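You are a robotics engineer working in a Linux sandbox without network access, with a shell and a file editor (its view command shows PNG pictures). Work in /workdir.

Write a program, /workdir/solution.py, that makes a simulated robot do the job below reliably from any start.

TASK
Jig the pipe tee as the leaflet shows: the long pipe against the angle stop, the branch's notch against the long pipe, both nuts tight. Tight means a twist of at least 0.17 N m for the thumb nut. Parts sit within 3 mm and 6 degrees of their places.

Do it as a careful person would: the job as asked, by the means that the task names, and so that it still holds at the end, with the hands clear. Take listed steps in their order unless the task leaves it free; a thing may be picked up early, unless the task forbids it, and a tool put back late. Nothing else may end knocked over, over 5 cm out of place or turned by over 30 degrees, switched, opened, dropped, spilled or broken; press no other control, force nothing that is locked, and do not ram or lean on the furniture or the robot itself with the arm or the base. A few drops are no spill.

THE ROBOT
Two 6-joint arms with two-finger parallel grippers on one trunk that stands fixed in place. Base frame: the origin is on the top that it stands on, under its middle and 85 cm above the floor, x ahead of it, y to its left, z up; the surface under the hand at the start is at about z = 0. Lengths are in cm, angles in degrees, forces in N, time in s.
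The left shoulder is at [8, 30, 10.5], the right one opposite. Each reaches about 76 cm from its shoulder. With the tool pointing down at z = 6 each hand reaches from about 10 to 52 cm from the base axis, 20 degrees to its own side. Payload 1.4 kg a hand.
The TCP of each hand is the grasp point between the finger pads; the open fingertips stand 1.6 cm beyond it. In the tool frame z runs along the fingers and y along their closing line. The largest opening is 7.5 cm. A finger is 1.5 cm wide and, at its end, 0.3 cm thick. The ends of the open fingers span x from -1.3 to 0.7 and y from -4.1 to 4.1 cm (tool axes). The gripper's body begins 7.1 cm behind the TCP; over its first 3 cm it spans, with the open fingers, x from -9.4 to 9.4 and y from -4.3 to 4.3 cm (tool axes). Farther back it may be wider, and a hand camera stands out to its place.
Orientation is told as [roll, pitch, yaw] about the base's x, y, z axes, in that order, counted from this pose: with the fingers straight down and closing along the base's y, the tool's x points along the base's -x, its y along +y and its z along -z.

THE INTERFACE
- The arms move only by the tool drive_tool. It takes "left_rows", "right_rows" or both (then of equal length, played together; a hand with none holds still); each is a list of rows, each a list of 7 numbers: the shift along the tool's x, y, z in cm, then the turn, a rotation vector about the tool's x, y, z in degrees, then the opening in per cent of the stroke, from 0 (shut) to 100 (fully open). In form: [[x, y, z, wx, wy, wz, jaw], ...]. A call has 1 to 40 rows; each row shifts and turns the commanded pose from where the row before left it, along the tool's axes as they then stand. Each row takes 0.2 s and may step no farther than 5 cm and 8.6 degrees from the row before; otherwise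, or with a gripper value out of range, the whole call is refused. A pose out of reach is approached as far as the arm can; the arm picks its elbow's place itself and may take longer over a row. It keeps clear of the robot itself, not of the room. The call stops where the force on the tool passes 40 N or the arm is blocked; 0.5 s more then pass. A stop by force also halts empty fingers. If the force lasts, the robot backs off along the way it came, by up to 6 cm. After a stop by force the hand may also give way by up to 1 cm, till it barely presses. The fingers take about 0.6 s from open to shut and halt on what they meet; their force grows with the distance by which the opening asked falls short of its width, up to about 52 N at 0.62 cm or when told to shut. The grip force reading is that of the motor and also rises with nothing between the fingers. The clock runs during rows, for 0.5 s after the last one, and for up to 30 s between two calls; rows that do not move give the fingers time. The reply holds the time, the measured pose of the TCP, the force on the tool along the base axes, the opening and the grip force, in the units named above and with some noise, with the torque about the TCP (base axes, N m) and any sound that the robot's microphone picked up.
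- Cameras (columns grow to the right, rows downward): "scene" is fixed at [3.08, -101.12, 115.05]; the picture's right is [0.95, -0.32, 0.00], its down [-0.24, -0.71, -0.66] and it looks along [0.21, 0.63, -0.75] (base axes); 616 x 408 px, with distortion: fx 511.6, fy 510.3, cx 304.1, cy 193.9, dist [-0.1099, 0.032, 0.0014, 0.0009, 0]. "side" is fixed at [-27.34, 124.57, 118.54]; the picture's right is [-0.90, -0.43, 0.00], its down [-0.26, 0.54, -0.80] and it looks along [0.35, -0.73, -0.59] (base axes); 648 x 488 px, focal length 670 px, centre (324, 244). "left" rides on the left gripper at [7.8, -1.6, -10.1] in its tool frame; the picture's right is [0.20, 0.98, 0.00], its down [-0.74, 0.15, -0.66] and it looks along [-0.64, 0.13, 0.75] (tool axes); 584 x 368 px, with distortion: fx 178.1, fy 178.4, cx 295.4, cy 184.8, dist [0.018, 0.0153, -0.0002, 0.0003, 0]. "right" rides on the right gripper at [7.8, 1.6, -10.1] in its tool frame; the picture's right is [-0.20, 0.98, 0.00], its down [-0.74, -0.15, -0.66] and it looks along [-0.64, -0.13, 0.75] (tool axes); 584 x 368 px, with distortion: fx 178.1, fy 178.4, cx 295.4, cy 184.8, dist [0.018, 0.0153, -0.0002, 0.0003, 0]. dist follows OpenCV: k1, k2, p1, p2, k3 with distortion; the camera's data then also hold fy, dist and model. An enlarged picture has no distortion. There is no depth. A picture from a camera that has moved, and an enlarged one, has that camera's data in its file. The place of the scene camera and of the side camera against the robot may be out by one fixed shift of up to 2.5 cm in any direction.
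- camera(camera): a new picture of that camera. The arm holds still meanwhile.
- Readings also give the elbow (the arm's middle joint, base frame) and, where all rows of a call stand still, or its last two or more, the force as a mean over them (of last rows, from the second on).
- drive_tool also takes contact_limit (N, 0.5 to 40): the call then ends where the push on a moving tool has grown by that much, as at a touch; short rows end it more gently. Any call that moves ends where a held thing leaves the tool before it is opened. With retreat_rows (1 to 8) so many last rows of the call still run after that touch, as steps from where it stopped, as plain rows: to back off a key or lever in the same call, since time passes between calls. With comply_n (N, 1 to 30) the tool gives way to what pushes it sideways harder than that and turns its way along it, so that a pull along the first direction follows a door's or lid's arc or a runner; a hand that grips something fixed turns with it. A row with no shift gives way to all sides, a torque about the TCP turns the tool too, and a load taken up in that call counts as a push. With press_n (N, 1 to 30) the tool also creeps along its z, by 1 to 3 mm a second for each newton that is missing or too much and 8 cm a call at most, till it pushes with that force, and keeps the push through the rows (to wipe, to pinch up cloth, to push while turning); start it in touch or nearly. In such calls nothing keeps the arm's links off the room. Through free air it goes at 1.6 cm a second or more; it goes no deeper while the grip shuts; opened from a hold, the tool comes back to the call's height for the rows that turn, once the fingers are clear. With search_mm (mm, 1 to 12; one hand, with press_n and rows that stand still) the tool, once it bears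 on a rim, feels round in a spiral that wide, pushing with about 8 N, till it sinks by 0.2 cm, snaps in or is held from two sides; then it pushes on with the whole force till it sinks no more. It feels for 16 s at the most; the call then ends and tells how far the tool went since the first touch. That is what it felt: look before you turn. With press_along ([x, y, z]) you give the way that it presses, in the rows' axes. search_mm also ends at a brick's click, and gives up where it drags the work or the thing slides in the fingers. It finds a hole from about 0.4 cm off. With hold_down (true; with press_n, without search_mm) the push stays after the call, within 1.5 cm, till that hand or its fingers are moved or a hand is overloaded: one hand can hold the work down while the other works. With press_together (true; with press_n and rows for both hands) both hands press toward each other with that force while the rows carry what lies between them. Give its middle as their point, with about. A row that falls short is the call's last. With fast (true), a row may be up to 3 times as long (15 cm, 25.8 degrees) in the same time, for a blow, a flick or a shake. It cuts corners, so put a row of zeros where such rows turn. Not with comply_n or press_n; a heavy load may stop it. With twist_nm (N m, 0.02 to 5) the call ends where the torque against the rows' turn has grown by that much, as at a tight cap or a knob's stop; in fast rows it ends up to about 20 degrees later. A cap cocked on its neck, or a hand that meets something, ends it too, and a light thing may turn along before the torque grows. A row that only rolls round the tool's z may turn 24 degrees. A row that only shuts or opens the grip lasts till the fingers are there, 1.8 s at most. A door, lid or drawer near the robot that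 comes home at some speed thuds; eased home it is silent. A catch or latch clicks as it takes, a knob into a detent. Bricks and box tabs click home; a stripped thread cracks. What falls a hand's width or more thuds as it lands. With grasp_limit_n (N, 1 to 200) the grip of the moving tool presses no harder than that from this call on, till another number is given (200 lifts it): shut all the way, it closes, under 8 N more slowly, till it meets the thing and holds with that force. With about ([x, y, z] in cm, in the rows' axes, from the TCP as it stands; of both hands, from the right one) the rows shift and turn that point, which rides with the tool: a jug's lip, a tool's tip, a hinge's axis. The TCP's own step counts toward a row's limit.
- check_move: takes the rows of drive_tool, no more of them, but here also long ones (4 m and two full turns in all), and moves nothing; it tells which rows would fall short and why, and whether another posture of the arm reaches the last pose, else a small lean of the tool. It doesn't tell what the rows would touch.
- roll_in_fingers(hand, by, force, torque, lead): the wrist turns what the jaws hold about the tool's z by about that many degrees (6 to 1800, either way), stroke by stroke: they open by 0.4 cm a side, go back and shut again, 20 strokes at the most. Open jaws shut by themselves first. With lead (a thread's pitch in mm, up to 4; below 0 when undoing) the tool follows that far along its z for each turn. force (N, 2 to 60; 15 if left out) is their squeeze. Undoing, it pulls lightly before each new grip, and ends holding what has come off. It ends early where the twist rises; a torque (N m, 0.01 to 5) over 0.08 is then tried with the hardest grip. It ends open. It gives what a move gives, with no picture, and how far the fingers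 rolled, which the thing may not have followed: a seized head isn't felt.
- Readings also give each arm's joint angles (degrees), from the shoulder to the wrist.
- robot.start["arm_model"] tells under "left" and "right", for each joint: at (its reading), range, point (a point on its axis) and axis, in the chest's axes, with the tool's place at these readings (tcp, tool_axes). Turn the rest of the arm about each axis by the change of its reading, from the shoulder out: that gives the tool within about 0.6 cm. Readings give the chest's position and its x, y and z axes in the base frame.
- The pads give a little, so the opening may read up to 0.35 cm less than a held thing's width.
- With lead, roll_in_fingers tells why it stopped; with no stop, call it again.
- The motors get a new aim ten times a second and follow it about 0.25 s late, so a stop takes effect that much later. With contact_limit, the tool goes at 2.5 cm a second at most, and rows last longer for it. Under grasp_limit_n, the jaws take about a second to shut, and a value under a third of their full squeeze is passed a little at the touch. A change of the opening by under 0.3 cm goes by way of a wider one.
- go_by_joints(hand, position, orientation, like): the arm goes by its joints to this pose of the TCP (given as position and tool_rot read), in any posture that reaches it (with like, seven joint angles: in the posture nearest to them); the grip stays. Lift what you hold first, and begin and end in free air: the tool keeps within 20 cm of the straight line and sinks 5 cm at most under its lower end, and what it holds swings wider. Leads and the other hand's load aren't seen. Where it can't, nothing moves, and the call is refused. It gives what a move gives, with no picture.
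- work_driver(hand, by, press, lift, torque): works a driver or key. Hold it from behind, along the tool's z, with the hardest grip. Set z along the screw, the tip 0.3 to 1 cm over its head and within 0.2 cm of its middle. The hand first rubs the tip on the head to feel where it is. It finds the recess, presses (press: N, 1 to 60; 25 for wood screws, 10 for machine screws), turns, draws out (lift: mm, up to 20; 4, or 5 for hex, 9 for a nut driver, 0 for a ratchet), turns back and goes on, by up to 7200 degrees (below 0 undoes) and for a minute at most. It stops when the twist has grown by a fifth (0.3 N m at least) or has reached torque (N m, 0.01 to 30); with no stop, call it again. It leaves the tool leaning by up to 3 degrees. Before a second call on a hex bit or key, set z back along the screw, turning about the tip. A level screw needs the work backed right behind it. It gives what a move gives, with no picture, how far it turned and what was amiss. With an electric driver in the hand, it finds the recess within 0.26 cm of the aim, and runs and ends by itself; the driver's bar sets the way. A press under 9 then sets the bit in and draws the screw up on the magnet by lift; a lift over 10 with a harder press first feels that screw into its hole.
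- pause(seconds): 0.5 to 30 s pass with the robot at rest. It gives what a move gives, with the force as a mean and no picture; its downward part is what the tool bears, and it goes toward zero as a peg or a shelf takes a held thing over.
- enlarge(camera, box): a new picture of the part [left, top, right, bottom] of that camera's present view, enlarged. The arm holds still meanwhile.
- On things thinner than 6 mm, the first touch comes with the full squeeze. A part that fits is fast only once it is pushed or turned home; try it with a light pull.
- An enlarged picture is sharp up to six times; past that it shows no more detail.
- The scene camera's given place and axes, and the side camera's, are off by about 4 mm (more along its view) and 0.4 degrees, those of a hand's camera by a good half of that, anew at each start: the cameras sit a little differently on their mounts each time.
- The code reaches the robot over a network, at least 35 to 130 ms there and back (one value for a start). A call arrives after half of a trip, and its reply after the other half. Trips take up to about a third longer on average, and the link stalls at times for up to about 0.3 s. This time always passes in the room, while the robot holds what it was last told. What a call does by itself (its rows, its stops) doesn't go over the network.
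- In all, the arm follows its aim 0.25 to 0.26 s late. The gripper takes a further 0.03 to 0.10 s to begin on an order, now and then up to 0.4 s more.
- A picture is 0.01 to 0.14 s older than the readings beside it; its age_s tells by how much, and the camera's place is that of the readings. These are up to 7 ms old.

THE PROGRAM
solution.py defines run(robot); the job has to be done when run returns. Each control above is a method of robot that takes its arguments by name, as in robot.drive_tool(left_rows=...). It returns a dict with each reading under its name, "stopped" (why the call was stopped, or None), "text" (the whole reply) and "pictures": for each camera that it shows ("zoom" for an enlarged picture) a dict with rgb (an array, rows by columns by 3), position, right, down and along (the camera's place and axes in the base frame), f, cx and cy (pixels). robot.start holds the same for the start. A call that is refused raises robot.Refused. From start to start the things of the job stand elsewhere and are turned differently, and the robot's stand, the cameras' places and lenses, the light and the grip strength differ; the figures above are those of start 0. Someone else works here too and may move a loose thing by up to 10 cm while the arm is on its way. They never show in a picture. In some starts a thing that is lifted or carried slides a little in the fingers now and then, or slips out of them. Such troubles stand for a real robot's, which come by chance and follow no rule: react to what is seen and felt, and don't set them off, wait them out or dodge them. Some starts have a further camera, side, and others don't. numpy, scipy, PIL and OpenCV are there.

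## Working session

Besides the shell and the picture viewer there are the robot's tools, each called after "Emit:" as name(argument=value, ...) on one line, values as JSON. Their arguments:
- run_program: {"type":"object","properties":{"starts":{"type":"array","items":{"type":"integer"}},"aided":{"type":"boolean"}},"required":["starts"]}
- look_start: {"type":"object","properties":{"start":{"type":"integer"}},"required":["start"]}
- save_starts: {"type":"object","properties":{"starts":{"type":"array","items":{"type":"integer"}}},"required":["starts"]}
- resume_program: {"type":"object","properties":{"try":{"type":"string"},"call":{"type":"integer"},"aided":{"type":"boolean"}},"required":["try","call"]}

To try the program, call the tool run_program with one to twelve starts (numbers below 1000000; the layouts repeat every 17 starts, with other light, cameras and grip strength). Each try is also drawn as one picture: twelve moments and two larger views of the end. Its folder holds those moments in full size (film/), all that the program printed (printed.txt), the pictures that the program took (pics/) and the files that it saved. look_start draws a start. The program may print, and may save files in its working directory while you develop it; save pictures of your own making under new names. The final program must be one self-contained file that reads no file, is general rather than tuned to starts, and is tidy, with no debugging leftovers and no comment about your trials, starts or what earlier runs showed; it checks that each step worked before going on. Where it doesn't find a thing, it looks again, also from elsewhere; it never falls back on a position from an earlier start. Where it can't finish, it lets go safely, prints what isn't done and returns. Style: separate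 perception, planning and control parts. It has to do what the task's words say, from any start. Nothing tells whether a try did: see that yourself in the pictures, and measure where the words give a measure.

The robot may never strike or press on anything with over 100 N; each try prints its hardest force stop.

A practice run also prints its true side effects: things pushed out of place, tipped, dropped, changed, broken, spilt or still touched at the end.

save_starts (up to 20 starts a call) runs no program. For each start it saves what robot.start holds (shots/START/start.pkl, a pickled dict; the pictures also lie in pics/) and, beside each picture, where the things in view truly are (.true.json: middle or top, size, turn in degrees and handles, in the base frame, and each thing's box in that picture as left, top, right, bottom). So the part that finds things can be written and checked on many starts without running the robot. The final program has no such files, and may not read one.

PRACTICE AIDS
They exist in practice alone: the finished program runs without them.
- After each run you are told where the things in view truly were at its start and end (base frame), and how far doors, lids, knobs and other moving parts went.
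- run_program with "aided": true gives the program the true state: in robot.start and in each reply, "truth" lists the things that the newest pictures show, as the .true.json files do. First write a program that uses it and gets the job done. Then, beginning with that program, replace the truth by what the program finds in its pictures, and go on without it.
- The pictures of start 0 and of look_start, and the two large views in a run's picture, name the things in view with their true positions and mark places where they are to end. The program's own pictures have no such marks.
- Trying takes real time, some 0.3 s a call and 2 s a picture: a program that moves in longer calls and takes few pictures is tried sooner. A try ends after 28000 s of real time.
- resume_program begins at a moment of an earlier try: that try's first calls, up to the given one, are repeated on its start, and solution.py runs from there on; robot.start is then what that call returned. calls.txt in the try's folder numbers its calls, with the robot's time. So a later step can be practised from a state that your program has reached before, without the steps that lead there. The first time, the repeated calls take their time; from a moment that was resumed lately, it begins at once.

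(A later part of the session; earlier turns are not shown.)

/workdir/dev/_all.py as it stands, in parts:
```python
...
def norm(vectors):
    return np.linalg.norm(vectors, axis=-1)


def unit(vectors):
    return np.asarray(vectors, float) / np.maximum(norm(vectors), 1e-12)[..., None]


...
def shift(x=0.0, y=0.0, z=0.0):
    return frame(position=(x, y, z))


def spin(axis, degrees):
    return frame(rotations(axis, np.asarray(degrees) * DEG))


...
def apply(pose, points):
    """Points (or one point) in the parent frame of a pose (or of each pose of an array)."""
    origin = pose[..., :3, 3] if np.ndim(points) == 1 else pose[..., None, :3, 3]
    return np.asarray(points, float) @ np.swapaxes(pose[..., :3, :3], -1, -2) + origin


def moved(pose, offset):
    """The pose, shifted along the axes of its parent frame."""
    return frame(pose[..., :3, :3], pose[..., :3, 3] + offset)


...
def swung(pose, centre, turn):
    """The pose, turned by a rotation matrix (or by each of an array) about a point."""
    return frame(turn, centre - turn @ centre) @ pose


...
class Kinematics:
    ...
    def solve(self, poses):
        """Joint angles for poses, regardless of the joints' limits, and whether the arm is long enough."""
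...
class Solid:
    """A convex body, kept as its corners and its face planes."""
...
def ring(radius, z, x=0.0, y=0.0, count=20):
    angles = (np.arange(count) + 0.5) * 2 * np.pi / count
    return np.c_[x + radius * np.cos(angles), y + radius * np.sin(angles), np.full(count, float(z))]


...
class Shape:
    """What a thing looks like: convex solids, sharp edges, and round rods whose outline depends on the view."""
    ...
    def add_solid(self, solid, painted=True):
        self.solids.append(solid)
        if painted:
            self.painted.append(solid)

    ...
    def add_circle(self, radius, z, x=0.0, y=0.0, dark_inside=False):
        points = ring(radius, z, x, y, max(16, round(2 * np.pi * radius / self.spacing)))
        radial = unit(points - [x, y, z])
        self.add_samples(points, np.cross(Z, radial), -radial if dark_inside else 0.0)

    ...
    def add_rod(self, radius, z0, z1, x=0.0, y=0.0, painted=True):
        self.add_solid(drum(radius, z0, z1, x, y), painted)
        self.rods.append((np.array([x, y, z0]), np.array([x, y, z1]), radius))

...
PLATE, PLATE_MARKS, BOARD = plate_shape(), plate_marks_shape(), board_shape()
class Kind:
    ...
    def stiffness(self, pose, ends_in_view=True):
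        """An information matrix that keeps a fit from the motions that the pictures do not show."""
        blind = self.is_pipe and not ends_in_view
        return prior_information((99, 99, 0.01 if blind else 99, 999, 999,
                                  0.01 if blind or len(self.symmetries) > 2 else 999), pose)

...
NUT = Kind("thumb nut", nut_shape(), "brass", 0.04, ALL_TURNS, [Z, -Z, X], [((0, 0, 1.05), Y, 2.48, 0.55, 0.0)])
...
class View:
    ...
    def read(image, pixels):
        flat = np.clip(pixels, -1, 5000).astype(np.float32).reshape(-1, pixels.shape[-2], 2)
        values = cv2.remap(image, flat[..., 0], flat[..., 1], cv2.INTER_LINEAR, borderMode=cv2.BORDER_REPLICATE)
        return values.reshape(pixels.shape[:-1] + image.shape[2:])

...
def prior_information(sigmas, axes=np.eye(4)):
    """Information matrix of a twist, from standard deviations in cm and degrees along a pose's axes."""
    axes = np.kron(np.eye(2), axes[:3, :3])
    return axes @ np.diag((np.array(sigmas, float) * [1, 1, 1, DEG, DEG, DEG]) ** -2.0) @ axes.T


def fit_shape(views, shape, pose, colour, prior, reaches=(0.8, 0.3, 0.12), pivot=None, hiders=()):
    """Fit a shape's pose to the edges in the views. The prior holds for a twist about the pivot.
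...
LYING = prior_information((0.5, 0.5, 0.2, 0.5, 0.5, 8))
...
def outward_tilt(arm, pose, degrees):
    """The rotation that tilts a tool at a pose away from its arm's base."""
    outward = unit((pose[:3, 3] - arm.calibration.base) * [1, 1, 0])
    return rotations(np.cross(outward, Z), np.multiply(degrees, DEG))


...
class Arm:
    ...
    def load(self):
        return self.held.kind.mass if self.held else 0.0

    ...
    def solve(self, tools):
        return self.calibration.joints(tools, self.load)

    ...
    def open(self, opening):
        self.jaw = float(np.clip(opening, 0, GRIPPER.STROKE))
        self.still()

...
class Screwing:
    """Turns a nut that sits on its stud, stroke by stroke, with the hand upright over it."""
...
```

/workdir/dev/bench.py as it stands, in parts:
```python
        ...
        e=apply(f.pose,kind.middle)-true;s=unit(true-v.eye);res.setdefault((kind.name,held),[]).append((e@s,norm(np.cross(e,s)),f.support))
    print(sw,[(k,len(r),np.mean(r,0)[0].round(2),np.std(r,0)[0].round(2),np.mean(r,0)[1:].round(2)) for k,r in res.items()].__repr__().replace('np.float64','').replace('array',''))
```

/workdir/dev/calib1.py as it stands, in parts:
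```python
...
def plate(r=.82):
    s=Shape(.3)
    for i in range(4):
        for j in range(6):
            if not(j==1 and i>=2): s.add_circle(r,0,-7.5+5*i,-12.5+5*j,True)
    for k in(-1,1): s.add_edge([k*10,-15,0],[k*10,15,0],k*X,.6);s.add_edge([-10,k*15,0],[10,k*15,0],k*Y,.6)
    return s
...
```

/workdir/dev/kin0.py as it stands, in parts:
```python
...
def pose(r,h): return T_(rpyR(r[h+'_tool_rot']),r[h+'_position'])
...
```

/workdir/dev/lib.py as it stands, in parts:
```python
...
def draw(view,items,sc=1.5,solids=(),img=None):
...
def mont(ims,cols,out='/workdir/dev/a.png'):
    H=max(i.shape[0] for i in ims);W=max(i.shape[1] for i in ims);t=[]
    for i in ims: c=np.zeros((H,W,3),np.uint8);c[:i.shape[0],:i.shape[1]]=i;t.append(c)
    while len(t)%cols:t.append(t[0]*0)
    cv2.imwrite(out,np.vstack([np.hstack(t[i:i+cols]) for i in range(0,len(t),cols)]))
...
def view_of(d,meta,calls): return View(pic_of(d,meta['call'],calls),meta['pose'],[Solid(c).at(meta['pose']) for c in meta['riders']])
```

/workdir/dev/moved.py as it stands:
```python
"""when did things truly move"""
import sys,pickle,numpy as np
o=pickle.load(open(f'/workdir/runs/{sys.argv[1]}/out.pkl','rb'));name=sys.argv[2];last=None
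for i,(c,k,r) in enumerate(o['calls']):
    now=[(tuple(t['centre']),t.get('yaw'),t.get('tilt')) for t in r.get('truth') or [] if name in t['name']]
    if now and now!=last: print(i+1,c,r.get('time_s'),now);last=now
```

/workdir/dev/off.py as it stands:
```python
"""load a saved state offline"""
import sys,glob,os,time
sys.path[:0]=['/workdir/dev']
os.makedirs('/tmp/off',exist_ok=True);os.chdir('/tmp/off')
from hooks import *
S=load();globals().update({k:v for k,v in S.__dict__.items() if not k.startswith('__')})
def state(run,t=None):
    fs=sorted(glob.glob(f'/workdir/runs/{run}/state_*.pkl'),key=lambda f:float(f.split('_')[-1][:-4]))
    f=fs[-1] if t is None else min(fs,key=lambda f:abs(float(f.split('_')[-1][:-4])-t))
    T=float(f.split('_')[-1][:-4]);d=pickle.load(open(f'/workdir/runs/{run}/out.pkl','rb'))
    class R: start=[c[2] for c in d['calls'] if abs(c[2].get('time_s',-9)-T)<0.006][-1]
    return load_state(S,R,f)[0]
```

```bash
cd /workdir; grep -n "plate right\|plate left\|route\|trouble" runs/026_start80/log.txt | sed 's/  */ /g' | cut -c1-130 | head -62 | tail -50
```

```text
59:[87 223s 454r] route angle stop 0.0 [('l', 0.0, 0), ('l', 0.0, 0)]
75:[104 257s 495r] plate left sup 0.91 n 129 [ 0.06 0.02 -0.17] [-0.19 0.53 -0. ]
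82:[108 262s 503r] plate left sup 0.92 n 111 [0.12 0.09 0.02] [-0.31 0.35 0.19]
88:[111 266s 509r] plate left sup 0.92 n 111 [-0.01 0. -0.06] [-0.26 0.31 -0.03]
95:[117 272s 517r] plate left sup 0.92 n 190 [0.05 0.13 0.02] [-0.48 0.14 -0.05]
101:[117 272s 518r] route locking pin 0.1 [('l', 0.0, 0), ('l', 0.0, 0)]
116:[129 287s 538r] plate left sup 0.87 n 111 [ 0.08 0.22 -0.1 ] [-0.92 0.47 0.22]
122:[132 290s 544r] plate left sup 0.89 n 102 [ 0.05 0.07 -0.13] [-0.74 0.56 0.06]
129:[138 298s 554r] plate left sup 0.89 n 164 [ 0.04 0.11 -0.1 ] [-0.43 0.23 0.2 ]
135:[138 298s 555r] route locking pin 0.5 [('l', 0.1, 0), ('l', 0.4, 0)]
151:[150 314s 578r] plate left sup 0.81 n 146 [0.06 0.18 0.05] [-1. 0.25 -0.02]
156:[152 316s 582r] plate left sup 0.84 n 131 [0.03 0.08 0.01] [-0.84 0.27 0.03]
164:[159 325s 598r] plate left sup 0.85 n 172 [ 0. 0.04 -0.17] [-0.08 0. 0.05]
170:[159 325s 602r] route vee block 3.1 [('l', 0.0, 0), ('l', 2.1, 0)]
186:[172 344s 625r] plate left sup 0.91 n 197 [-0.01 -0.03 0.16] [-0.2 0.23 -0.14]
192:[175 348s 630r] plate left sup 0.91 n 175 [-0.02 0. -0.04] [-0.11 0.06 -0.16]
199:[181 355s 639r] plate left sup 0.92 n 183 [-0.03 -0.02 0.02] [-0.13 0.05 0.04]
205:[181 355s 642r] route vee block 4.9 [('l', 0.1, 0), ('l', 0.0, 0), ('r', 0.0, 0), ('r', 1.4, 0)]
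220:[193 374s 666r] plate left sup 0.91 n 173 [ 0.08 -0. -0.02] [ 0.11 -0.18 -0.12]
225:[195 376s 670r] plate left sup 0.93 n 130 [ 0.01 0.04 -0. ] [-0.09 -0.06 0.1 ]
230:[197 378s 674r] plate left sup 0.91 n 130 [0.1 0.09 0. ] [-0.1 0.09 0.07]
236:[203 385s 683r] plate left sup 0.90 n 262 [ 0.05 -0. -0.09] [ 0.16 -0.07 -0.01]
241:[203 385s 685r] route vee block 1.8 [('r', 0.0, 0), ('r', 1.4, 0)]
244:[209 402s 699r] trouble the vee block lies otherwise than planned
246:[210 404s 700r] route vee block 2.0 [('r', 0.0, 0), ('r', 1.4, 0)]
247:[210 404s 704r] route vee block 5.8 [('l', 0.0, 0), ('l', 0.4, 0), ('r', 0.0, 0), ('r', 1.4, 0)]
263:[223 422s 728r] plate right sup 0.19 n 46 [ 0.02 -0.39 -0.02] [ 0.59 -1.4 -0.43]
268:[225 424s 732r] plate right sup 0.17 n 45 [-0.23 0.08 0.56] [ 0.44 -0.37 0.58]
353:[305 534s 883r] trouble the vee block does not go home
355:[306 536s 887r] route vee block 5.2 [('r', 0.0, 0), ('r', 0.0, 0), ('r', 0.0, 0), ('r', 1.1, 0)]
357:[308 542s 904r] plate right sup 0.68 n 258 [0.62 5.57 0.12] [ 1.06 -0.27 0.24]
365:[313 553s 940r] plate right sup 0.80 n 191 [ 1.11 -2.23 0.43] [-1.27 -1.16 3.26]
373:[318 563s 969r] plate right sup 0.84 n 192 [-0.37 -0.41 -0.08] [-0.13 0.56 1.05]
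379:[321 567s 977r] plate right sup 0.81 n 221 [ 0.09 -0.27 -0.04] [ 0.33 -0.13 0.48]
384:[323 569s 980r] plate right sup 0.81 n 222 [ 0.01 -0.05 -0.02] [ 0.32 -0.06 0.37]
390:[329 575s 990r] plate right sup 0.82 n 280 [ 0.17 0.2 -0.1 ] [0.04 0.09 0.34]
395:[329 575s 991r] route vee block 2.2 [('r', 0.0, 0), ('r', 1.1, 0)]
396:[329 575s 991r] route vee block 6.0 [('r', 3.5, 0), ('r', 2.1, 0)]
412:[342 590s 1013r] plate right sup 0.81 n 53 [ 0.32 -0.45 -0.04] [1.15 0.15 0.22]
419:[346 596s 1021r] plate right sup 0.78 n 44 [ 0. -0.21 -0.11] [0.48 0.37 0.06]
454:[379 640s 1084r] plate right sup 0.84 n 137 [ 0.04 -0.03 -0.17] [0.34 0.11 0.35]
460:[379 640s 1084r] route vee block 0.5 [('l', 0.0, 0), ('l', 0.2, 0)]
477:[396 671s 1118r] plate left sup 0.86 n 181 [-0.09 1.47 -0.04] [0.32 0.12 3.11]
482:[398 676s 1124r] plate left sup 0.88 n 180 [0.1 0.28 0.17] [-0.74 -0.21 1.22]
488:[401 679s 1128r] plate left sup 0.88 n 179 [0.02 0.15 0.04] [-0.5 0.13 0.89]
496:[408 687s 1141r] plate left sup 0.91 n 187 [-0.13 0.09 0.08] [-0.69 -0.06 0.64]
504:[415 707s 1156r] trouble the long pipe is not where it was
646:[652 1152s 1722r] trouble no long pipe is to be found
698:[739 1323s 1941r] trouble no long pipe is to be found
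702:[744 1334s 1954r] route long pipe 0.3 [('r', 0.0, 0), ('r', 0.2, 0)]
```

```bash
cd /workdir; head -58 runs/026_start80/log.txt | grep -v guess | sed 's/  */ /g; s/np.float64//g' | cut -c1-170; sed -n 242,246p runs/026_start80/log.txt | cut -c1-150
```

```text
[0 0s 0r] step finding the fixture
[4 9s 27r] found 0.7539119656168312 506 [32.76 -9.27 3.57] [ 1. -0.03 0.05]
[6 17s 49r] found 0.5203805156123285 444 [32.34 -5.44 5.15] [-1. 0.01 -0.07]
[8 25s 67r] found 0.19413620226772502 516 [47.34 11.75 5.11] [0.82 0.56 0.13]
[10 34s 94r] found 0.2513582139609797 544 [ 4.06 70.47 3.03] [ 1. -0.03 0.02]
[15 48s 126r] found 0.8935048820580918 557 [32.43 -8.26 3.87] [1. 0.04 0.03]
[15 48s 126r] STATE finding the fixture resume at 14
[15 48s 126r] step finding the parts
[17 56s 139r] plate right sup 0.87 n 550 [-0. -0.21 -0.74] [-0.01 2.8 -1.51]
[19 62s 156r] plate right sup 0.61 n 427 [ 0.19 -5.31 0.21] [-0.67 -0.49 -0.19]
[21 67s 169r] plate right sup 0.90 n 416 [ 1.44 1.21 -0.09] [ 0.41 -1.37 0.08]
[23 74s 182r] plate right sup 0.89 n 537 [-1.14 1.08 -0.18] [0.76 0.97 0.33]
[25 78s 192r] plate right sup 0.80 n 477 [-0.86 -2.16 0.28] [ 2.35 -3.85 0.06]
[27 83s 203r] plate right sup 0.76 n 367 [-2.33 -0.01 -0.54] [-1.51 0.79 -0.34]
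[27 83s 204r] orient [(0.7271037868020208), (0.32546007143114625)]
[38 106s 240r] plate left sup 0.93 n 526 [-0.2 1.13 -0.22] [2.22 3.17 1.54]
[40 112s 250r] plate left sup 0.85 n 562 [ 0.06 0.5 -0.74] [ 0.26 0.14 -0.19]
[42 116s 256r] plate left sup 0.92 n 508 [ 0.18 -0.02 -0. ] [ 0.32 -0.16 0.16]
[44 121s 263r] plate left sup 0.90 n 507 [-0.02 0.14 -0.2 ] [ 0.01 -0.02 0.07]
[46 124s 267r] plate left sup 0.89 n 359 [-0.11 -0.17 0.04] [-0.1 0.31 -0.25]
[48 127s 272r] plate left sup 0.85 n 517 [-0.15 -0.07 0.1 ] [ 0.07 -0.33 0.19]
[54 135s 288r] board 0.35577992 [(0.58), (0.58), (0.58), (0.12)]
[54 135s 289r] board 0.31785607 [(0.3), (0.3), (0.31), (0.16)]
[76 175s 338r] board 0.38324156 [(0.71), (0.71), (0.71), (0.26)]
[76 175s 340r] board 0.29066867 [(0.31), (0.31), (0.31), (0.16)]
[76 175s 403r] parts [('angl', array([18.5, 26. , 4.5])), ('vee ', array([20.9, 10.3, 2.1])), ('vee ', array([35.8, 26.7, 3.2])), ('vee ', array([29.8, 27.1, 3.2])), ('lo
[87 223s 454r] parts [('angl', array([18.5, 26. , 4.5])), ('vee ', array([20.9, 10.3, 2.1])), ('vee ', array([35.8, 26.7, 3.2])), ('vee ', array([29.8, 27.1, 3.2])), ('lo
[87 223s 454r] STATE stock resume at 86
[87 223s 454r] step setting the angle stop
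[209 402s 699r] 0.70 free vee block sup 0.72 n 239 [25.22 -3.28  4.36] d [-0.98 -1.51  0.07] [-1.74  0.22 -0.72]
        err [-0.94 -1.46  0.14] true [-6.4  7.   2.1] yaw -115.0 tilt 0
[209 402s 699r] trouble the vee block lies otherwise than planned
[210 404s 700r] step setting the vee block behind the studs
[210 404s 700r] route vee block 2.0 [('r', 0.0, 0), ('r', 1.4, 0)]
```

```bash
cd /workdir; grep -h "screwing" runs/02[46]_*/log.txt | sed 's/.*screwing//' | tr '\n' ';'; echo; grep -n "trouble\|screwing\|nut height" runs/026_start65/log.txt | cut -c1-120 | head -12; cd dev; cat > t.py <<'E'
from off import *
job=state('026_start65')
for arm in job.arms:
    print(arm.hand,np.degrees(arm.calibration.values[:6]),arm.calibration.base)
    for step in STEPS[-2:]:
        foot=moved(job.scene.plate@step.seat,0*Z)
        for tilt in (0,3,6,9,12):
            ang=np.arange(0,360,30.)
            t=swung(foot@spin(Z,-ang)@Screwing.GRASP,apply(foot,NUT.middle),outward_tilt(arm,foot,tilt))
            j,m=arm.solve(moved(t,0.4*Z));k=np.argmin(np.minimum(j-arm.kinematics.limits[:,0],arm.kinematics.limits[:,1]-j),1)
            if step is STEPS[-1] or tilt==0: print(step.name[4:9],tilt,m.round(0),k)
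E
python t.py; wc -l cover1.txt; grep inf cover1.txt | awk '{print $3,$4,$5,$6}' | sort | uniq -c; awk '{print $3,$4,$5,$6}' cover1.txt | sort | uniq -c | tr '\n' ';' | sed 's/  */ /g'
```

```text
 right 6 198.0 438.0; left 0 0.0 0.0; left 0 0.0 0.0; left 0 0.0 0.0; left 0 0.0 0.0; left 0 0.0 0.0; left 0 231.0 474.0; left 0 234.0 474.0; left 0 234.0 474.0; left 0 231.0 474.0; left 6 291.0 528.0; left 2 267.0 507.0; left 6 264.0 504.0; left 4 264.0 504.0; left 0 267.0 507.0; right 4 207.0 447.0;
312:[260 436s 740r] trouble the branch pipe has slipped out of the fingers
396:[337 558s 929r] trouble the thumb nut is not where it was
445:[377 616s 1009r] screwing right 6 198.0 438.0
449:[383 632s 1024r] nut height 0.6820501474013341 0.7863875020188456
473:[422 773s 1280r] nut height 0.00045082857092282325 -0.04338540451454875
522:[461 832s 1371r] screwing left 0 0.0 0.0
523:[461 832s 1371r] trouble no hand can turn the nut
525:[462 834s 1373r] screwing left 0 0.0 0.0
526:[462 834s 1373r] trouble no hand can turn the nut
528:[463 836s 1375r] screwing left 0 0.0 0.0
529:[463 836s 1375r] trouble no hand can turn the nut
531:[464 838s 1377r] screwing left 0 0.0 0.0
left [ 0.05  0.02  1.16 -1.94  0.02  0.09] [ 5.05 30.66 -0.12]
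first 0 [-90. -90. -90. -90.  -7.  -1. -11. -44. -47. -14.  -0.  -6.] [3 3 3 3 3 3 5 5 5 5 3 3]
secon 0 [-90. -90. -90. -90. -90. -10. -16. -49. -42. -10. -90. -90.] [3 3 3 3 3 3 5 5 5 5 3 3]
secon 3 [-90. -90. -90. -90. -90.  -2. -16. -49. -42. -10.  -3. -90.] [3 3 3 3 3 3 5 5 5 5 3 3]
secon 6 [-90. -90. -90. -90.  -2.   5. -16. -49. -42. -10.   4.  -4.] [3 3 3 3 3 3 5 5 5 5 3 3]
secon 9 [-90. -90. -90. -90.   5.  11. -16. -49. -42. -10.  10.   4.] [3 3 3 3 3 3 5 5 5 5 3 3]
secon 12 [  5.  -0.   1.   6.  12.  16. -16. -48. -42. -10.  16.  11.] [3 3 3 3 3 5 5 5 5 5 3 3]
right [-0.75 -0.26  0.22 -0.56 -2.62  3.02] [  5.42 -29.69  -0.37]
first 0 [ -5.  -1.   3.  -9. -42. -49. -16.   3.  -1.  -5.  -9.  -9.] [3 3 3 5 5 5 5 3 3 3 3 3]
secon 0 [-90. -90.  -5.  -5. -37. -54. -21.  -3. -11. -90. -90. -90.] [3 3 3 5 5 5 5 3 3 3 3 3]
secon 3 [-90.  -5.   2.  -4. -37. -54. -21.   3.  -3. -90. -90. -90.] [3 3 3 5 5 5 5 3 3 3 3 3]
secon 6 [ -5.   2.   8.  -4. -37. -54. -21.   9.   4.  -2. -90. -90.] [3 3 3 5 5 5 5 3 3 3 3 3]
secon 9 [  4.   9.  13.  -4. -37. -54. -21.  11.  10.   5.   1.  -0.] [3 3 3 5 5 5 5 5 3 3 3 3]
secon 12 [ 10.  14.  18.  -4. -37. -54. -21.  11.  16.  11.   8.   7.] [3 3 3 5 5 5 5 5 3 3 3 3]
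400 cover1.txt
     14 angle stop rest 4
      1 branch pipe rest 0
      1 branch pipe rest 2
     14 branch pipe rest 4
      2 bridge clamp rest 3
      2 locking pin rest 1
      7 thumb nut rest 0
     28 thumb nut rest 1
      7 thumb nut rest 2
 6 angle stop rest 0; 11 angle stop rest 1; 11 angle stop rest 2; 7 angle stop rest 3; 14 angle stop rest 4; 6 branch pipe rest 0; 4 branch pipe rest 1; 10 branch pipe rest 2; 6 branch pipe rest 3; 14 branch pipe rest 4; 8 bridge clamp rest 0; 9 bridge clamp rest 1; 7 bridge clamp rest 2; 11 bridge clamp rest 3; 7 bridge clamp rest 4; 23 locking pin rest 0; 15 locking pin rest 1; 21 locking pin rest 2; 43 long pipe rest 0; 18 thumb nut rest 0; 28 thumb nut rest 1; 29 thumb nut rest 2; 25 vee block rest 0; 19 vee block rest 1; 25 vee block rest 2; 23 vee block rest 3;
```

```bash
cd /workdir; python dev/moved.py 026_start80 "long pipe" | cut -c1-90 | head -3;  python dev/moved.py 026_start80 "long pipe" | cut -c1-90 | tail -12 | head -8; dev/lt 026_start80 687 760 | head -20; python dev/moved.py 026_start68 "locking pin" | cut -c1-130 | tail -9; grep -n "parts\|route" runs/026_start68/log.txt | tail -6 | sed 's/array//g; s/  */ /g' | cut -c1-400
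```

```text
1 drive_tool 2.8 [((30.3, -34.7, 3.3), -106.0, 90)]
752 drive_tool 1347.5 [((30.9, -34.4, 5.9), -106.0, 89)]
754 drive_tool 1351.0 [((43.9, -30.2, 3.2), -65.0, 93)]
814 drive_tool 1444.3 [((37.4, -13.3, 8.4), -27.0, 84)]
815 drive_tool 1445.9 [((37.2, -13.4, 8.2), -26.0, 84)]
816 drive_tool 1447.5 [((36.9, -13.5, 6.7), -4.0, 90)]
817 drive_tool 1448.5 [((37.0, -13.5, 6.7), -5.0, 90)]
818 drive_tool 1450.6 [((36.9, -13.3, 6.9), -4.0, 90)]
819 drive_tool 1452.4 [((36.8, -13.2, 6.8), -3.0, 90)]
820 drive_tool 1454.1 [((36.9, -13.2, 6.8), -3.0, 90)]
821 drive_tool 1455.9 [((36.8, -13.1, 6.8), -2.0, 90)]
[408 687s] 0.73 vee block sup 0.74 n 191 [30.07 -8.83 3.02] d [-0.03 -0.06 0.02] [0.27 -0.14 -0.4 ]
 err [0.27 1.44 0. ] true [-2.8 -1.5 0.9] yaw 87.0 tilt 0
[408 687s] put [0.03 0.06 -0.02 -0.27 0.14 0.4 ]
[415 707s] study long pipe sup 0.17 n 342 [30.14 -34.47 4.19] axis [0.95 -0.32 0.04] x [-0.04 0.01 1. ] [0.17 0.07]
 err [-0.37 0.01 0.89] true [-2.2 -25.7 0.3] yaw -106.0 tilt 90
[415 707s] trouble the long pipe is not where it was
[424 719s] guess long pipe 0.6204213531060911 0.0 [32.89 -32.71 3.05]
[424 719s] guess long pipe 0.574558988397247 0.0 [35.9 -33.37 3.01]
[424 719s] guess long pipe 0.5471269867648726 0.0 [31.17 -32.27 3.02]
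[424 719s] guess long pipe 0.4991599893907431 0.0 [38.71 -34.01 3.11]
[424 719s] parts [('angl', [37.5, 3.4, 5.3]), ('vee ', [37.6, -1.2, 3.9]), ('vee ', [37.6, -21.2, 3.9]), ('vee ', [30.1, -8.8, 3.9]), ('lock', [35. , 
[432 733s] guess long pipe 0.5693777066133965 0.0 [36.1 -34.04 2.29]
[432 733s] guess long pipe 0.5516839890986578 0.12 [38.17 -34.68 3.52]
[432 733s] guess long pipe 0.5493075774620391 0.0 [33.78 -33.53 2.3 ]
[432 733s] guess long pipe 0.44639478347315964 0.21 [40.68 -35.76 3.74]
[432 733s] parts [('angl', [37.5, 3.4, 5.3]), ('vee ', [37.6, -1.2, 3.9]), ('vee ', [37.6, -21.2, 3.9]), ('vee ', [30.1, -8.8, 3.9]), ('lock', [35. , 
[440 746s] guess long pipe 0.40022571386458977 0.0 [22.14 -30.45 3.44]
[440 746s] guess long pipe 0.3941975200285217 0.0 [25.62 -30.91 3.01]
[440 746s] guess long pipe 0.34827642334211206 0.0 [31.64 -31.92 2.73]
[440 746s] guess long pipe 0.344409493395154 0.0 [27.92 -31.43 3. ]
145 drive_tool 308.3 [((67.1, 4.2, 1.1), 8.0, 94), ((40.0, 3.5, 7.5), 76.0, 1)]
146 drive_tool 309.9 [((67.1, 4.2, 1.1), 8.0, 94), ((40.1, 3.4, 7.7), 76.0, 1)]
147 drive_tool 311.6 [((67.1, 4.2, 1.1), 8.0, 94), ((39.9, 3.4, 7.4), 76.0, 0)]
148 drive_tool 313.2 [((67.1, 4.2, 1.1), 8.0, 94), ((39.9, 3.3, 7.6), 76.0, 0)]
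150 drive_tool 315.1 [((67.1, 4.2, 1.1), 8.0, 94), ((39.9, 3.4, 7.6), 76.0, 0)]
151 drive_tool 316.7 [((67.1, 4.2, 1.1), 8.0, 94), ((40.0, 3.3, 7.8), 76.0, 0)]
152 drive_tool 318.3 [((67.1, 4.2, 1.1), 8.0, 94), ((40.0, 3.4, 7.7), 76.0, 0)]
154 drive_tool 320.1 [((67.1, 4.2, 1.1), 8.0, 94), ((40.0, 3.5, 7.0), 76.0, 0)]
155 drive_tool 322.1 [((67.1, 4.2, 1.1), 8.0, 94), ((40.0, 3.5, 4.4), 76.0, 0)]
162:[177 391s 674r] parts [('angl', ([38.6, 2.9, 5.3])), ('vee ', ([42.6, 33.5, 1.9])), ('vee ', ([42.1, 25.8, 2.9])), ('vee ', ([30.1, 25.7, 3. ])), ('lock', ([41.1, 3.3, 4.4])), ('brid', ([ 21.2, -47.9, 2.6])), ('thum', ([22.4, 18.6, 2.8])), ('thum', ([27.2, 18.2, 2.9])), ('long', ([ 34.7, -38.1, 3.1])), ('bran', ([ 39.3, -48.3, 3.2])), ('lock', ([68.5, 4.3, 0.9]))]
164:[177 391s 697r] route locking pin inf []
167:[186 423s 724r] parts [('angl', ([38.6, 2.9, 5.3])), ('vee ', ([42.6, 33.5, 1.9])), ('vee ', ([42.1, 25.8, 2.9])), ('vee ', ([30.1, 25.7, 3. ])), ('lock', ([41.1, 3.3, 4.4])), ('brid', ([ 21.2, -47.9, 2.6])), ('thum', ([22.4, 18.6, 2.8])), ('thum', ([27.2, 18.2, 2.9])), ('long', ([ 34.7, -38.1, 3.1])), ('bran', ([ 39.3, -48.3, 3.2])), ('lock', ([68.1, 4.4, 1.3]))]
169:[186 423s 747r] route locking pin inf []
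172:[195 454s 771r] parts [('angl', ([38.6, 2.9, 5.3])), ('vee ', ([42.6, 33.5, 1.9])), ('vee ', ([42.1, 25.8, 2.9])), ('vee ', ([30.1, 25.7, 3. ])), ('lock', ([41.1, 3.3, 4.4])), ('brid', ([ 21.2, -47.9, 2.6])), ('thum', ([22.4, 18.6, 2.8])), ('thum', ([27.2, 18.2, 2.9])), ('long', ([ 34.7, -38.1, 3.1])), ('bran', ([ 39.3, -48.3, 3.2])), ('lock', ([68.4, 4.3, 0.9]))]
174:[195 454s 798r] route locking pin inf []
```

```bash
cd /workdir; grep -n "trouble" runs/026_start74/log.txt | head -3 | cut -c1-100;  dev/lt 026_start74 380 480 "alight\|STATE\|done \|step\|guess\|parts" | cut -c1-125 | head -60
```

```text
253:[206 376s 635r] trouble the vee block is not where it was
277:[229 416s 681r] trouble the fingers met something on their way around the vee block
291:[237 429s 700r] trouble the fingers met something on their way around the vee block
[215 390s] route vee block 10.4 [('l', 2.6, 0), ('l', 0.9, 0), ('r', 1.7, 0), ('r', 1.9, 0)]
[218 401s] 0.73 vee block sup 0.75 n 183 [22.85 40.5 1.25] d [-0.01 0.08 -0.04] [-0.19 -0.01 0.01]
 err [-0.1 0.09 -0.15] true [-10.5 44.2 -1.6] yaw 176.0 tilt 90
[223 408s] 0.61 vee block sup 0.66 n 176 [22.88 40.47 1.29] d [0.03 -0.03 0.04] [-0.24 0.05 -0.1 ]
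 err [-0.07 0.06 -0.11] true [-10.5 44.2 -1.6] yaw 176.0 tilt 90
[223 408s] joint vee block sup 0.68 n 358 [22.73 40.49 1.33] d [-0.15 0.01 0.04] [-0.3 0.11 0.09]
 err [-0.22 0.07 -0.08] true [-10.5 44.2 -1.6] yaw 176.0 tilt 90
[225 412s] text: ["left hand out of reach, approached as far as the arm can: row 4 (row 4: the arm would meet the robot's bod
[228 416s] text: ["left hand out of reach, approached as far as the arm can: row 1 (row 1: the arm would meet the robot's bod
[228 416s] feel 3.35 [0.4 -0.8 0.1] False
[229 416s] text: ["left hand out of reach, approached as far as the arm can: row 1 (row 1: the arm would meet the robot's bod
[229 416s] feel 3.35 [-0.2 -1. -0.5] False
[229 416s] trouble the fingers met something on their way around the vee block
[230 418s] route vee block 11.3 [('l', 2.0, 0), ('l', 1.6, 0), ('r', 2.1, 0), ('r', 1.9, 0)]
[233 424s] 0.81 vee block sup 0.81 n 189 [22.87 40.37 1.31] d [0.14 -0.11 -0.01] [0.28 -0.08 -0.14]
 err [-0.07 -0.04 -0.08] true [-10.5 44.2 -1.6] yaw 176.0 tilt 90
[235 426s] 0.68 vee block sup 0.74 n 182 [22.95 40.42 1.28] d [0.08 0.04 -0.04] [0.01 -0.04 -0.08]
 err [0.01 0.01 -0.12] true [-10.5 44.2 -1.6] yaw 176.0 tilt 90
[235 426s] joint vee block sup 0.74 n 371 [22.89 40.39 1.31] d [-0.06 -0.02 0.03] [0.08 -0.05 0.04]
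 err [-0.05 -0.02 -0.09] true [-10.5 44.2 -1.6] yaw 176.0 tilt 90
[236 428s] text: ["left hand out of reach, approached as far as the arm can: row 4 (row 4: the arm would meet the robot's bod
[236 428s] feel 1.51 [-0.7 0.8 -0.4] False
[237 429s] text: ["left hand out of reach, approached as far as the arm can: row 1 (row 1: the arm would meet the robot's bod
[237 429s] feel 1.51 [-0.1 -0.3 -0.2] False
[237 429s] trouble the fingers met something on their way around the vee block
[238 431s] route vee block 14.9 [('l', 0.8, 0), ('l', 0.0, 0), ('r', 2.3, 0), ('r', 2.2, 0), ('l', 1.7, 0), ('l', 1.0, 0)]
[241 438s] 0.79 vee block sup 0.80 n 203 [22.82 40.37 1.35] d [-0.07 -0.03 0.05] [0.4 -0.11 0.33]
 err [-0.13 -0.04 -0.04] true [-10.5 44.2 -1.6] yaw 176.0 tilt 90
[243 441s] 0.73 vee block sup 0.73 n 200 [22.87 40.36 1.35] d [0.05 -0.01 -0.01] [0.38 -0.08 -0.14]
 err [-0.07 -0.06 -0.04] true [-10.5 44.2 -1.6] yaw 176.0 tilt 90
[243 441s] joint vee block sup 0.75 n 402 [22.79 40.36 1.43] d [-0.09 0. 0.07] [0.44 0.09 0.11]
 err [-0.16 -0.06 0.03] true [-10.5 44.2 -1.6] yaw 176.0 tilt 90
[244 443s] feel -0.02 [-0.3 -0.3 1.5] False
[245 443s] joint vee block sup 0.67 n 596 [22.89 40.38 1.28] d [0.1 0.02 -0.15] [0.3 -0.19 -0.07]
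 err [-0.06 -0.03 -0.11] true [-10.5 44.2 -1.6] yaw 176.0 tilt 90
[245 443s] at grasp [0.1 0.04 -0.14 -0.23 -0.22 -0.11]
[246 445s] width 4.17 4.2
[248 447s] 0.69 vee block sup 0.77 n 185 [22.92 40.38 4.09] d [-0. -0. -0.01] [-0.18 -0.15 0.38]
 err [0.06 0.07 -0.11] true [-10.6 44.1 1.2] yaw 177.0 tilt 90
[250 452s] plate left sup 0.85 n 154 [0.05 0.04 -0.04] [-0.42 -0.04 -0.12]
[250 452s] 0.73 vee block sup 0.74 n 183 [23.34 1.07 6.7 ] d [0.01 0.01 0.01] [-0.05 0.09 -0.12]
 err [0.14 0.03 -0.1 ] true [-7.5 4.2 3.8] yaw 102.0 tilt 90
[250 452s] hover [0.05 -0.06 -1.71 -0.21 -0.17 0.02]
[252 454s] plate left sup 0.80 n 125 [0.07 0.04 -0.01] [-0.43 0.1 -0.05]
[252 454s] 0.73 vee block sup 0.73 n 183 [23.44 1. 5.11] d [0.01 0. -0. ] [0.02 0.14 -0.07]
 err [0.13 -0.04 -0.09] true [-7.4 4.2 2.2] yaw 102.0 tilt 90
[252 454s] hover [-0.05 0.01 -0.13 -0.09 0.09 0.1 ]
[253 456s] feel 0.26 [-0.8 0.9 -0.4] True
[254 457s] feel 0.27 [-1.6 1.9 0. ] True
[258 460s] plate left sup 0.89 n 226 [0. -0.02 -0.06] [-0.35 0.04 -0.16]
[258 460s] 0.82 vee block sup 0.82 n 158 [23.47 1.01 4.31] d [0.03 -0.09 0.01] [-0.67 0.07 0.02]
 err [0.17 -0.03 -0.1 ] true [-7.4 4.2 1.4] yaw 102.0 tilt 90
[258 460s] put [-0.08 -0. 0.08 0.67 -0.07 -0.01]
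[258 460s] route vee block 10.7 [('r', 2.3, 0), ('r', 2.2, 0), ('l', 1.7, 0), ('l', 1.0, 0)]
```

```bash
cd /workdir/dev; cat lib.py | head -40; cat > t.py <<'E'
from lib import *
import _all
d='/workdir/runs/026_start80';o=pickle.load(open(d+'/out.pkl','rb'))
ims=[]
for c in (19,308,223):
    n=[n for n in o['notes'] if n[0]=='plate' and n[1]['call']==c][0]
    v=view_of(d,n[1],o['calls']);pr=prior_information((0.8,0.8,0.8,3,3,3));piv=v.pose[:3,3]+10*v.pose[:3,2]
    print(c,[(x,y,round(fit_shape([v],PLATE,n[2]@shift(x,y),'bright',pr,(0.8,.5,.25,.1),piv).support,2)) for x in(-5,0,5) for y in(-10,-5,0,5,10)])
    ims.append(draw(v,[(PLATE,n[2],(255,0,255))],1.0))
mont(ims,3)
E
python t.py | sed 's/np.float64//g'
```

```text
import sys,glob,pickle,json,time
sys.path[:0]=['/workdir/dev']
_src=''.join(open(f).read() for f in sorted(glob.glob('/workdir/src/[a-z]_*.py')))
open('/workdir/dev/_all.py','w').write(_src+'\ndef note(*a): pass\n')
from _all import *
np.set_printoptions(precision=2,suppress=True,linewidth=170)
def draw(view,items,sc=1.5,solids=(),img=None):
    im=cv2.resize((view.rgb[...,::-1]*255).astype(np.uint8),None,fx=sc,fy=sc,interpolation=cv2.INTER_CUBIC) if img is None else img
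    for it in items:
        shape,pose=it[:2];col=it[2] if len(it)>2 else (0,255,0)
        eye=apply(inverse(pose),view.eye);p=shape.samples(eye)[0];k=view.in_sight(apply(pose,p))
        for s in shape.screens: k[k]=~s.blocks(eye,p[k])
        for u in view.project(apply(pose,p[k]))[0]: cv2.circle(im,tuple(np.round(((u+.5)*sc-.5)*16).astype(int)),14,col,-1,cv2.LINE_AA,4)
    for s in solids:
        u,d=view.project(s.corners)
        if d.min()>.5: cv2.polylines(im,[cv2.convexHull(np.round(((u+.5)*sc-.5)*16).astype(np.int32))],True,(255,0,255),1,cv2.LINE_AA,4)
    return im
def mont(ims,cols,out='/workdir/dev/a.png'):
    H=max(i.shape[0] for i in ims);W=max(i.shape[1] for i in ims);t=[]
    for i in ims: c=np.zeros((H,W,3),np.uint8);c[:i.shape[0],:i.shape[1]]=i;t.append(c)
    while len(t)%cols:t.append(t[0]*0)
    cv2.imwrite(out,np.vstack([np.hstack(t[i:i+cols]) for i in range(0,len(t),cols)]))
def loadpic(path):
    d=json.load(open(path[:-4]+'.json'));d['rgb']=cv2.imread(path)[...,::-1].copy();return d
import os
def run_dir(s): return sorted(glob.glob(f'/workdir/runs/*_start{s}'))[-1]
def pic_of(d,call,calls):
    """picture taken by the call-th call (1-based)"""
    n=sum(1 for c in calls[:call] if c[0] in('camera','enlarge'))
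    fs=sorted(f for f in glob.glob(d+'/pics/*.png') if not os.path.basename(f).startswith('000'))
    return loadpic(fs[n-1])
def view_of(d,meta,calls): return View(pic_of(d,meta['call'],calls),meta['pose'],[Solid(c).at(meta['pose']) for c in meta['riders']])
19 [(-5, -10, (0.44)), (-5, -5, (0.52)), (-5, 0, (0.4)), (-5, 5, (0.32)), (-5, 10, (0.26)), (0, -10, (0.69)), (0, -5, (0.84)), (0, 0, (0.61)), (0, 5, (0.52)), (0, 10, (0.41)), (5, -10, (0.55)), (5, -5, (0.67)), (5, 0, (0.47)), (5, 5, (0.41)), (5, 10, (0.32))]
308 [(-5, -10, (0.38)), (-5, -5, (0.44)), (-5, 0, (0.43)), (-5, 5, (0.73)), (-5, 10, (0.35)), (0, -10, (0.45)), (0, -5, (0.52)), (0, 0, (0.57)), (0, 5, (0.8)), (0, 10, (0.52)), (5, -10, (0.28)), (5, -5, (0.34)), (5, 0, (0.41)), (5, 5, (0.51)), (5, 10, (0.34))]
223 [(-5, -10, (0.21)), (-5, -5, (0.14)), (-5, 0, (0.3)), (-5, 5, (0.3)), (-5, 10, (0.27)), (0, -10, (0.33)), (0, -5, (0.34)), (0, 0, (0.48)), (0, 5, (0.52)), (0, 10, (0.54)), (5, -10, (0.17)), (5, -5, (0.22)), (5, 0, (0.28)), (5, 5, (0.27)), (5, 10, (0.3))]
```

View /workdir/dev/a.png

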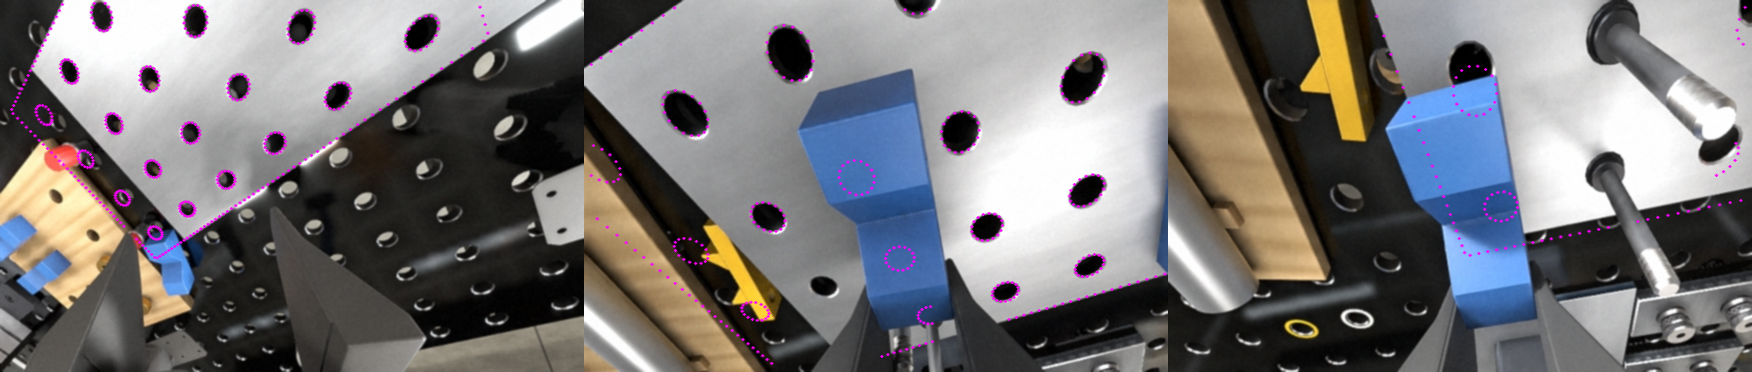

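```bash
cd /workdir/dev; grep -n -A4 "^def ring" ../src/*.py; sed -n '/^def difference/,/^def levelled/p' ../src/a_geometry.py | head -40; grep -n "^def \|^class " ../src/a_geometry.py ../src/b_shapes.py | cut -d: -f3 | tr '\n' ' '
```

```text
../src/b_shapes.py:39:def ring(radius, z, x=0.0, y=0.0, count=20):
../src/b_shapes.py-40-    angles = (np.arange(count) + 0.5) * 2 * np.pi / count
../src/b_shapes.py-41-    return np.c_[x + radius * np.cos(angles), y + radius * np.sin(angles), np.full(count, float(z))]
../src/b_shapes.py-42-
../src/b_shapes.py-43-
def difference(goal, pose):
    """The twist that nudges pose onto goal."""
    turn = goal[..., :3, :3] @ np.swapaxes(pose[..., :3, :3], -1, -2)
    vector = Rotation.from_matrix(turn.reshape(-1, 3, 3)).as_rotvec().reshape(turn.shape[:-1])
    return np.concatenate([goal[..., :3, 3] - pose[..., :3, 3], vector], -1)


def gap(a, b):
    """Distance (cm) and angle (degrees) between two poses."""
    twist = difference(a, b)
    return norm(twist[..., :3]), norm(twist[..., 3:]) / DEG


def turn_between(a, b):
    """The smallest rotation that takes direction a to direction b."""
    a, b = unit(a), unit(b)
    axis = np.cross(a, b)
    if norm(axis) < 1e-9:
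        axis = np.cross(a, X if abs(a[0]) < 0.9 else Y)
    return rot(unit(axis) * np.arccos(np.clip(a @ b, -1, 1)))


def angle_about(axis, a, b):
    """The turn about axis that takes a towards b."""
    return np.arctan2(np.cross(a, b) @ axis, np.sum(a * b, -1) - (a @ axis) * (b @ axis))


def reading_pose(reply, hand):
    turn = Rotation.from_euler("xyz", reply[hand + "_tool_rot"], degrees=True).as_matrix()
    return frame(turn @ TOOL_DOWN, reply[hand + "_position"])


class Kinematics:
    """One arm: a yaw joint, three parallel pitch joints and a two-joint wrist."""

    def __init__(self, model, chest):
        used = [i for i, (low, high) in enumerate(model["range"]) if high > low]
        self.zero = np.radians(model["at"])[used]
        self.limits = np.radians(model["range"])[used]
        self.limits[0, 1] = 88 * DEG  # turned farther inward, it would meet the robot's own body
class Trouble(Exception) class Lost(Trouble) class Dropped(Lost) def norm(vectors) def unit(vectors) def ramp(values, low, high) def rot(vector) def rotations(axis, angles) def frame(rotation=np.eye(3), position=np.zeros(3)) def shift(x=0.0, y=0.0, z=0.0) def spin(axis, degrees) def inverse(pose) def apply(pose, points) def moved(pose, offset) def levelled(pose, height) def squared(pose) def nudge(pose, twist) def swung(pose, centre, turn) def difference(goal, pose) def gap(a, b) def turn_between(a, b) def angle_about(axis, a, b) def reading_pose(reply, hand) class Kinematics class Solid def box(xs, ys, zs) def ring(radius, z, x=0.0, y=0.0, count=20) def drum(radius, z0, z1, x=0.0, y=0.0) def lattice(xs, ys, zs) def nearby(solids, point, reach) def overlap(points, solids, margin) class Shape 
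```

```bash
cd /workdir; python - <<'E'
import glob,re,numpy as np,pickle,collections
rows=[]
for f in glob.glob('runs/02[0-46]_*/log.txt'):
    if 'start80' in f or '024_start63' in f: continue
    s=open(f).read()
    s=s.split('STATE stock')[-1]
    if 'start74' in f: s=s.split('does not go home')[0]
    for m in re.finditer(r'plate (left|right) sup (\S+) n (\d+) \[(.*?)\] \[(.*?)\]',s):
        rows.append([float(m[2]),int(m[3]),*map(float,m[4].split()),*map(float,m[5].split())])
r=np.array(rows);print(len(r))
for lo,hi in((0,30),(30,50),(50,120),(120,999)):
    x=r[(r[:,1]>=lo)&(r[:,1]<hi)]
    if len(x): print(lo,hi,len(x),'sup',np.percentile(x[:,0],[0,1,5,50]).round(2),'xy',np.percentile(np.hypot(x[:,2],x[:,3]),[50,95,99,100]).round(2),'yaw',np.percentile(abs(x[:,7]),[50,95,99,100]).round(2))
# jumps
for f in sorted(glob.glob('runs/0[12]*/out.pkl')):
    try: o=pickle.load(open(f,'rb'))
    except Exception: continue
    last={};out=[]
    for i,(c,k,rr) in enumerate(o['calls']):
        tr=rr.get('truth')
        if not tr or 'left_position' not in rr: continue
        hands=np.array([rr['left_position'],rr['right_position']]);now=collections.defaultdict(list)
        for t in tr:
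            if 'centre' in t: now[t['name']].append(t['centre'])
        for n,cs in now.items():
            if n in last and len(last[n][0])==len(cs):
                A,B=np.array(last[n][0]),np.array(cs)
                D=np.linalg.norm(A[:,None]-B[None],axis=2)
                if D.min(0).max()>1 and D.min(1).max()>1:
                    a,b=A[D.min(1).argmax()],B[D.min(0).argmax()]
                    if np.linalg.norm(last[n][1]-a,axis=1).min()>7 and np.linalg.norm(a-b)<11 and abs(a[2]-b[2])<.3 and n in('fixture plate','tooling board','pipe board','vee block','angle stop','locking pin','long pipe','notched branch pipe','bridge clamp','thumb nut') and len(cs)>={'vee block':3,'locking pin':2,'thumb nut':2}.get(n,1): out.append(f"{n}@{rr['time_s']:.0f}s {np.linalg.norm(a-b):.1f}")
            last[n]=(cs,hands)
    if out: print(f[5:-8],out[:5])
E
```

```text
581
0 30 4 sup [0.95 0.95 0.95 0.96] xy [0.16 0.31 0.33 0.33] yaw [0.11 0.16 0.16 0.16]
30 50 16 sup [0.87 0.87 0.88 0.95] xy [0.11 0.35 0.44 0.46] yaw [0.3  0.69 0.82 0.85]
50 120 169 sup [0.73 0.81 0.84 0.91] xy [0.1  0.3  0.42 0.61] yaw [0.1  0.37 0.6  0.92]
120 999 392 sup [0.55 0.57 0.79 0.89] xy [0.08 0.23 0.33 0.51] yaw [0.1  0.3  0.55 1.05]
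023_start0 ['thumb nut@1135s 2.6']
026_start68 ['locking pin@234s 9.1']
026_start74 ['vee block@374s 4.9', 'vee block@1131s 4.0', 'angle stop@1131s 4.2', 'locking pin@1131s 4.5', 'long pipe@1131s 3.5']
026_start80 ['long pipe@1352s 3.0']
```

```bash
cd /workdir/dev; cat > nutb.py <<'E'
from lib import *
import _all
Y0={0:-9,1:6,2:1,3:-9,4:-9,5:21,6:-4,7:11,8:-9,9:1,10:31,11:-9,12:-9,13:1,14:6,15:-9,16:41}
data=[]
for d in sorted(glob.glob('/workdir/runs/02[46]_*')):
    o=pickle.load(open(d+'/out.pkl','rb'));y0=Y0[int(d.split('start')[-1])%17];k=0
    if 'start80' in d: continue
    for n in o['notes']:
        if n[0]=='part' and n[4]=='thumb nut' and n[5]!='joint':
            c=n[1]['call'];tr=[r.get('truth') for _,_,r in o['calls'][:c] if r.get('truth')][-1]
            ts=[t for t in tr if t['name']=='thumb nut']
            ws=[apply(o['plate'],np.array(t['centre'])-[32.5,y0,3]) for t in ts]
            if not ws: continue
            m=apply(n[2],NUT.middle);w=min(ws,key=lambda w:norm(w-m))
            if norm(w-m)>1.2: continue
            k+=1
            if k>14: break
            data.append((d[-7:],c,view_of(d,n[1],o['calls']),moved(n[2],w-m)))
print(len(data))
def mk(r_top,extra,rr=1.25,hole=0.45):
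    shape=Shape(0.12);shape.add_rod(rr,0.48,1.52);shape.add_solid(Solid(np.r_[ring(rr,1.52),ring(r_top,1.6)]));shape.add_rod(0.78,0,0.48)
    for r,z in [(r_top,1.6),(hole,1.6),(rr-.01,0.48),(0.78,0),(0.45,0)]+extra: shape.add_circle(r,z)
    return shape
for name,sh in [('now',NUT.shape),('+rim',mk(1.15,[(1.25,1.52)])),('+rim1.12',mk(1.12,[(1.25,1.52)])),('+rim1.18',mk(1.18,[(1.25,1.52)])),('1.2',mk(1.2,[])),('1.22',mk(1.22,[])),('+rim h.42',mk(1.15,[(1.25,1.52)],hole=.42))]:
    out=[]
    for d,c,v,p in data:
        q=p
        for _ in range(2): f=fit_shape([v],sh,q,'brass',LYING+NUT.stiffness(p,False),(0.35,.2,.1),apply(p,NUT.middle));q=f.pose
        ang=np.degrees(np.arccos(unit(v.eye-p[:3,3])[2]))
        out.append((ang,(f.pose-p)[2,3],f.support))
    o=np.array(out);print('%-10s'%name,' | '.join('n%d z %.2f±%.2f max %.2f s %.2f'%(k.sum(),o[k,1].mean(),o[k,1].std(),abs(o[k,1]).max(),o[k,2].mean()) for k in (o[:,0]<22,(o[:,0]>=22)&(o[:,0]<36),o[:,0]>=36)))
E
python nutb.py
```

```text
140
now        n31 z 0.33±0.23 max 0.71 s 0.54 | n40 z 0.33±0.11 max 0.64 s 0.58 | n69 z 0.06±0.13 max 0.41 s 0.61
+rim       n31 z 0.17±0.18 max 0.45 s 0.50 | n40 z 0.19±0.08 max 0.38 s 0.58 | n69 z 0.02±0.11 max 0.34 s 0.62
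+rim1.12   n31 z 0.44±0.26 max 0.82 s 0.53 | n40 z 0.35±0.12 max 0.63 s 0.55 | n69 z 0.09±0.16 max 0.44 s 0.59
+rim1.18   n31 z 0.03±0.15 max 0.33 s 0.50 | n40 z 0.06±0.09 max 0.28 s 0.60 | n69 z -0.04±0.10 max 0.39 s 0.63
1.2        n31 z 0.06±0.17 max 0.48 s 0.52 | n40 z 0.05±0.11 max 0.31 s 0.57 | n69 z -0.13±0.08 max 0.34 s 0.61
1.22       n31 z 0.03±0.15 max 0.36 s 0.51 | n40 z 0.02±0.11 max 0.25 s 0.57 | n69 z -0.16±0.11 max 0.38 s 0.60
+rim h.42  n31 z 0.18±0.20 max 0.50 s 0.49 | n40 z 0.16±0.10 max 0.42 s 0.58 | n69 z 0.02±0.10 max 0.29 s 0.61
```

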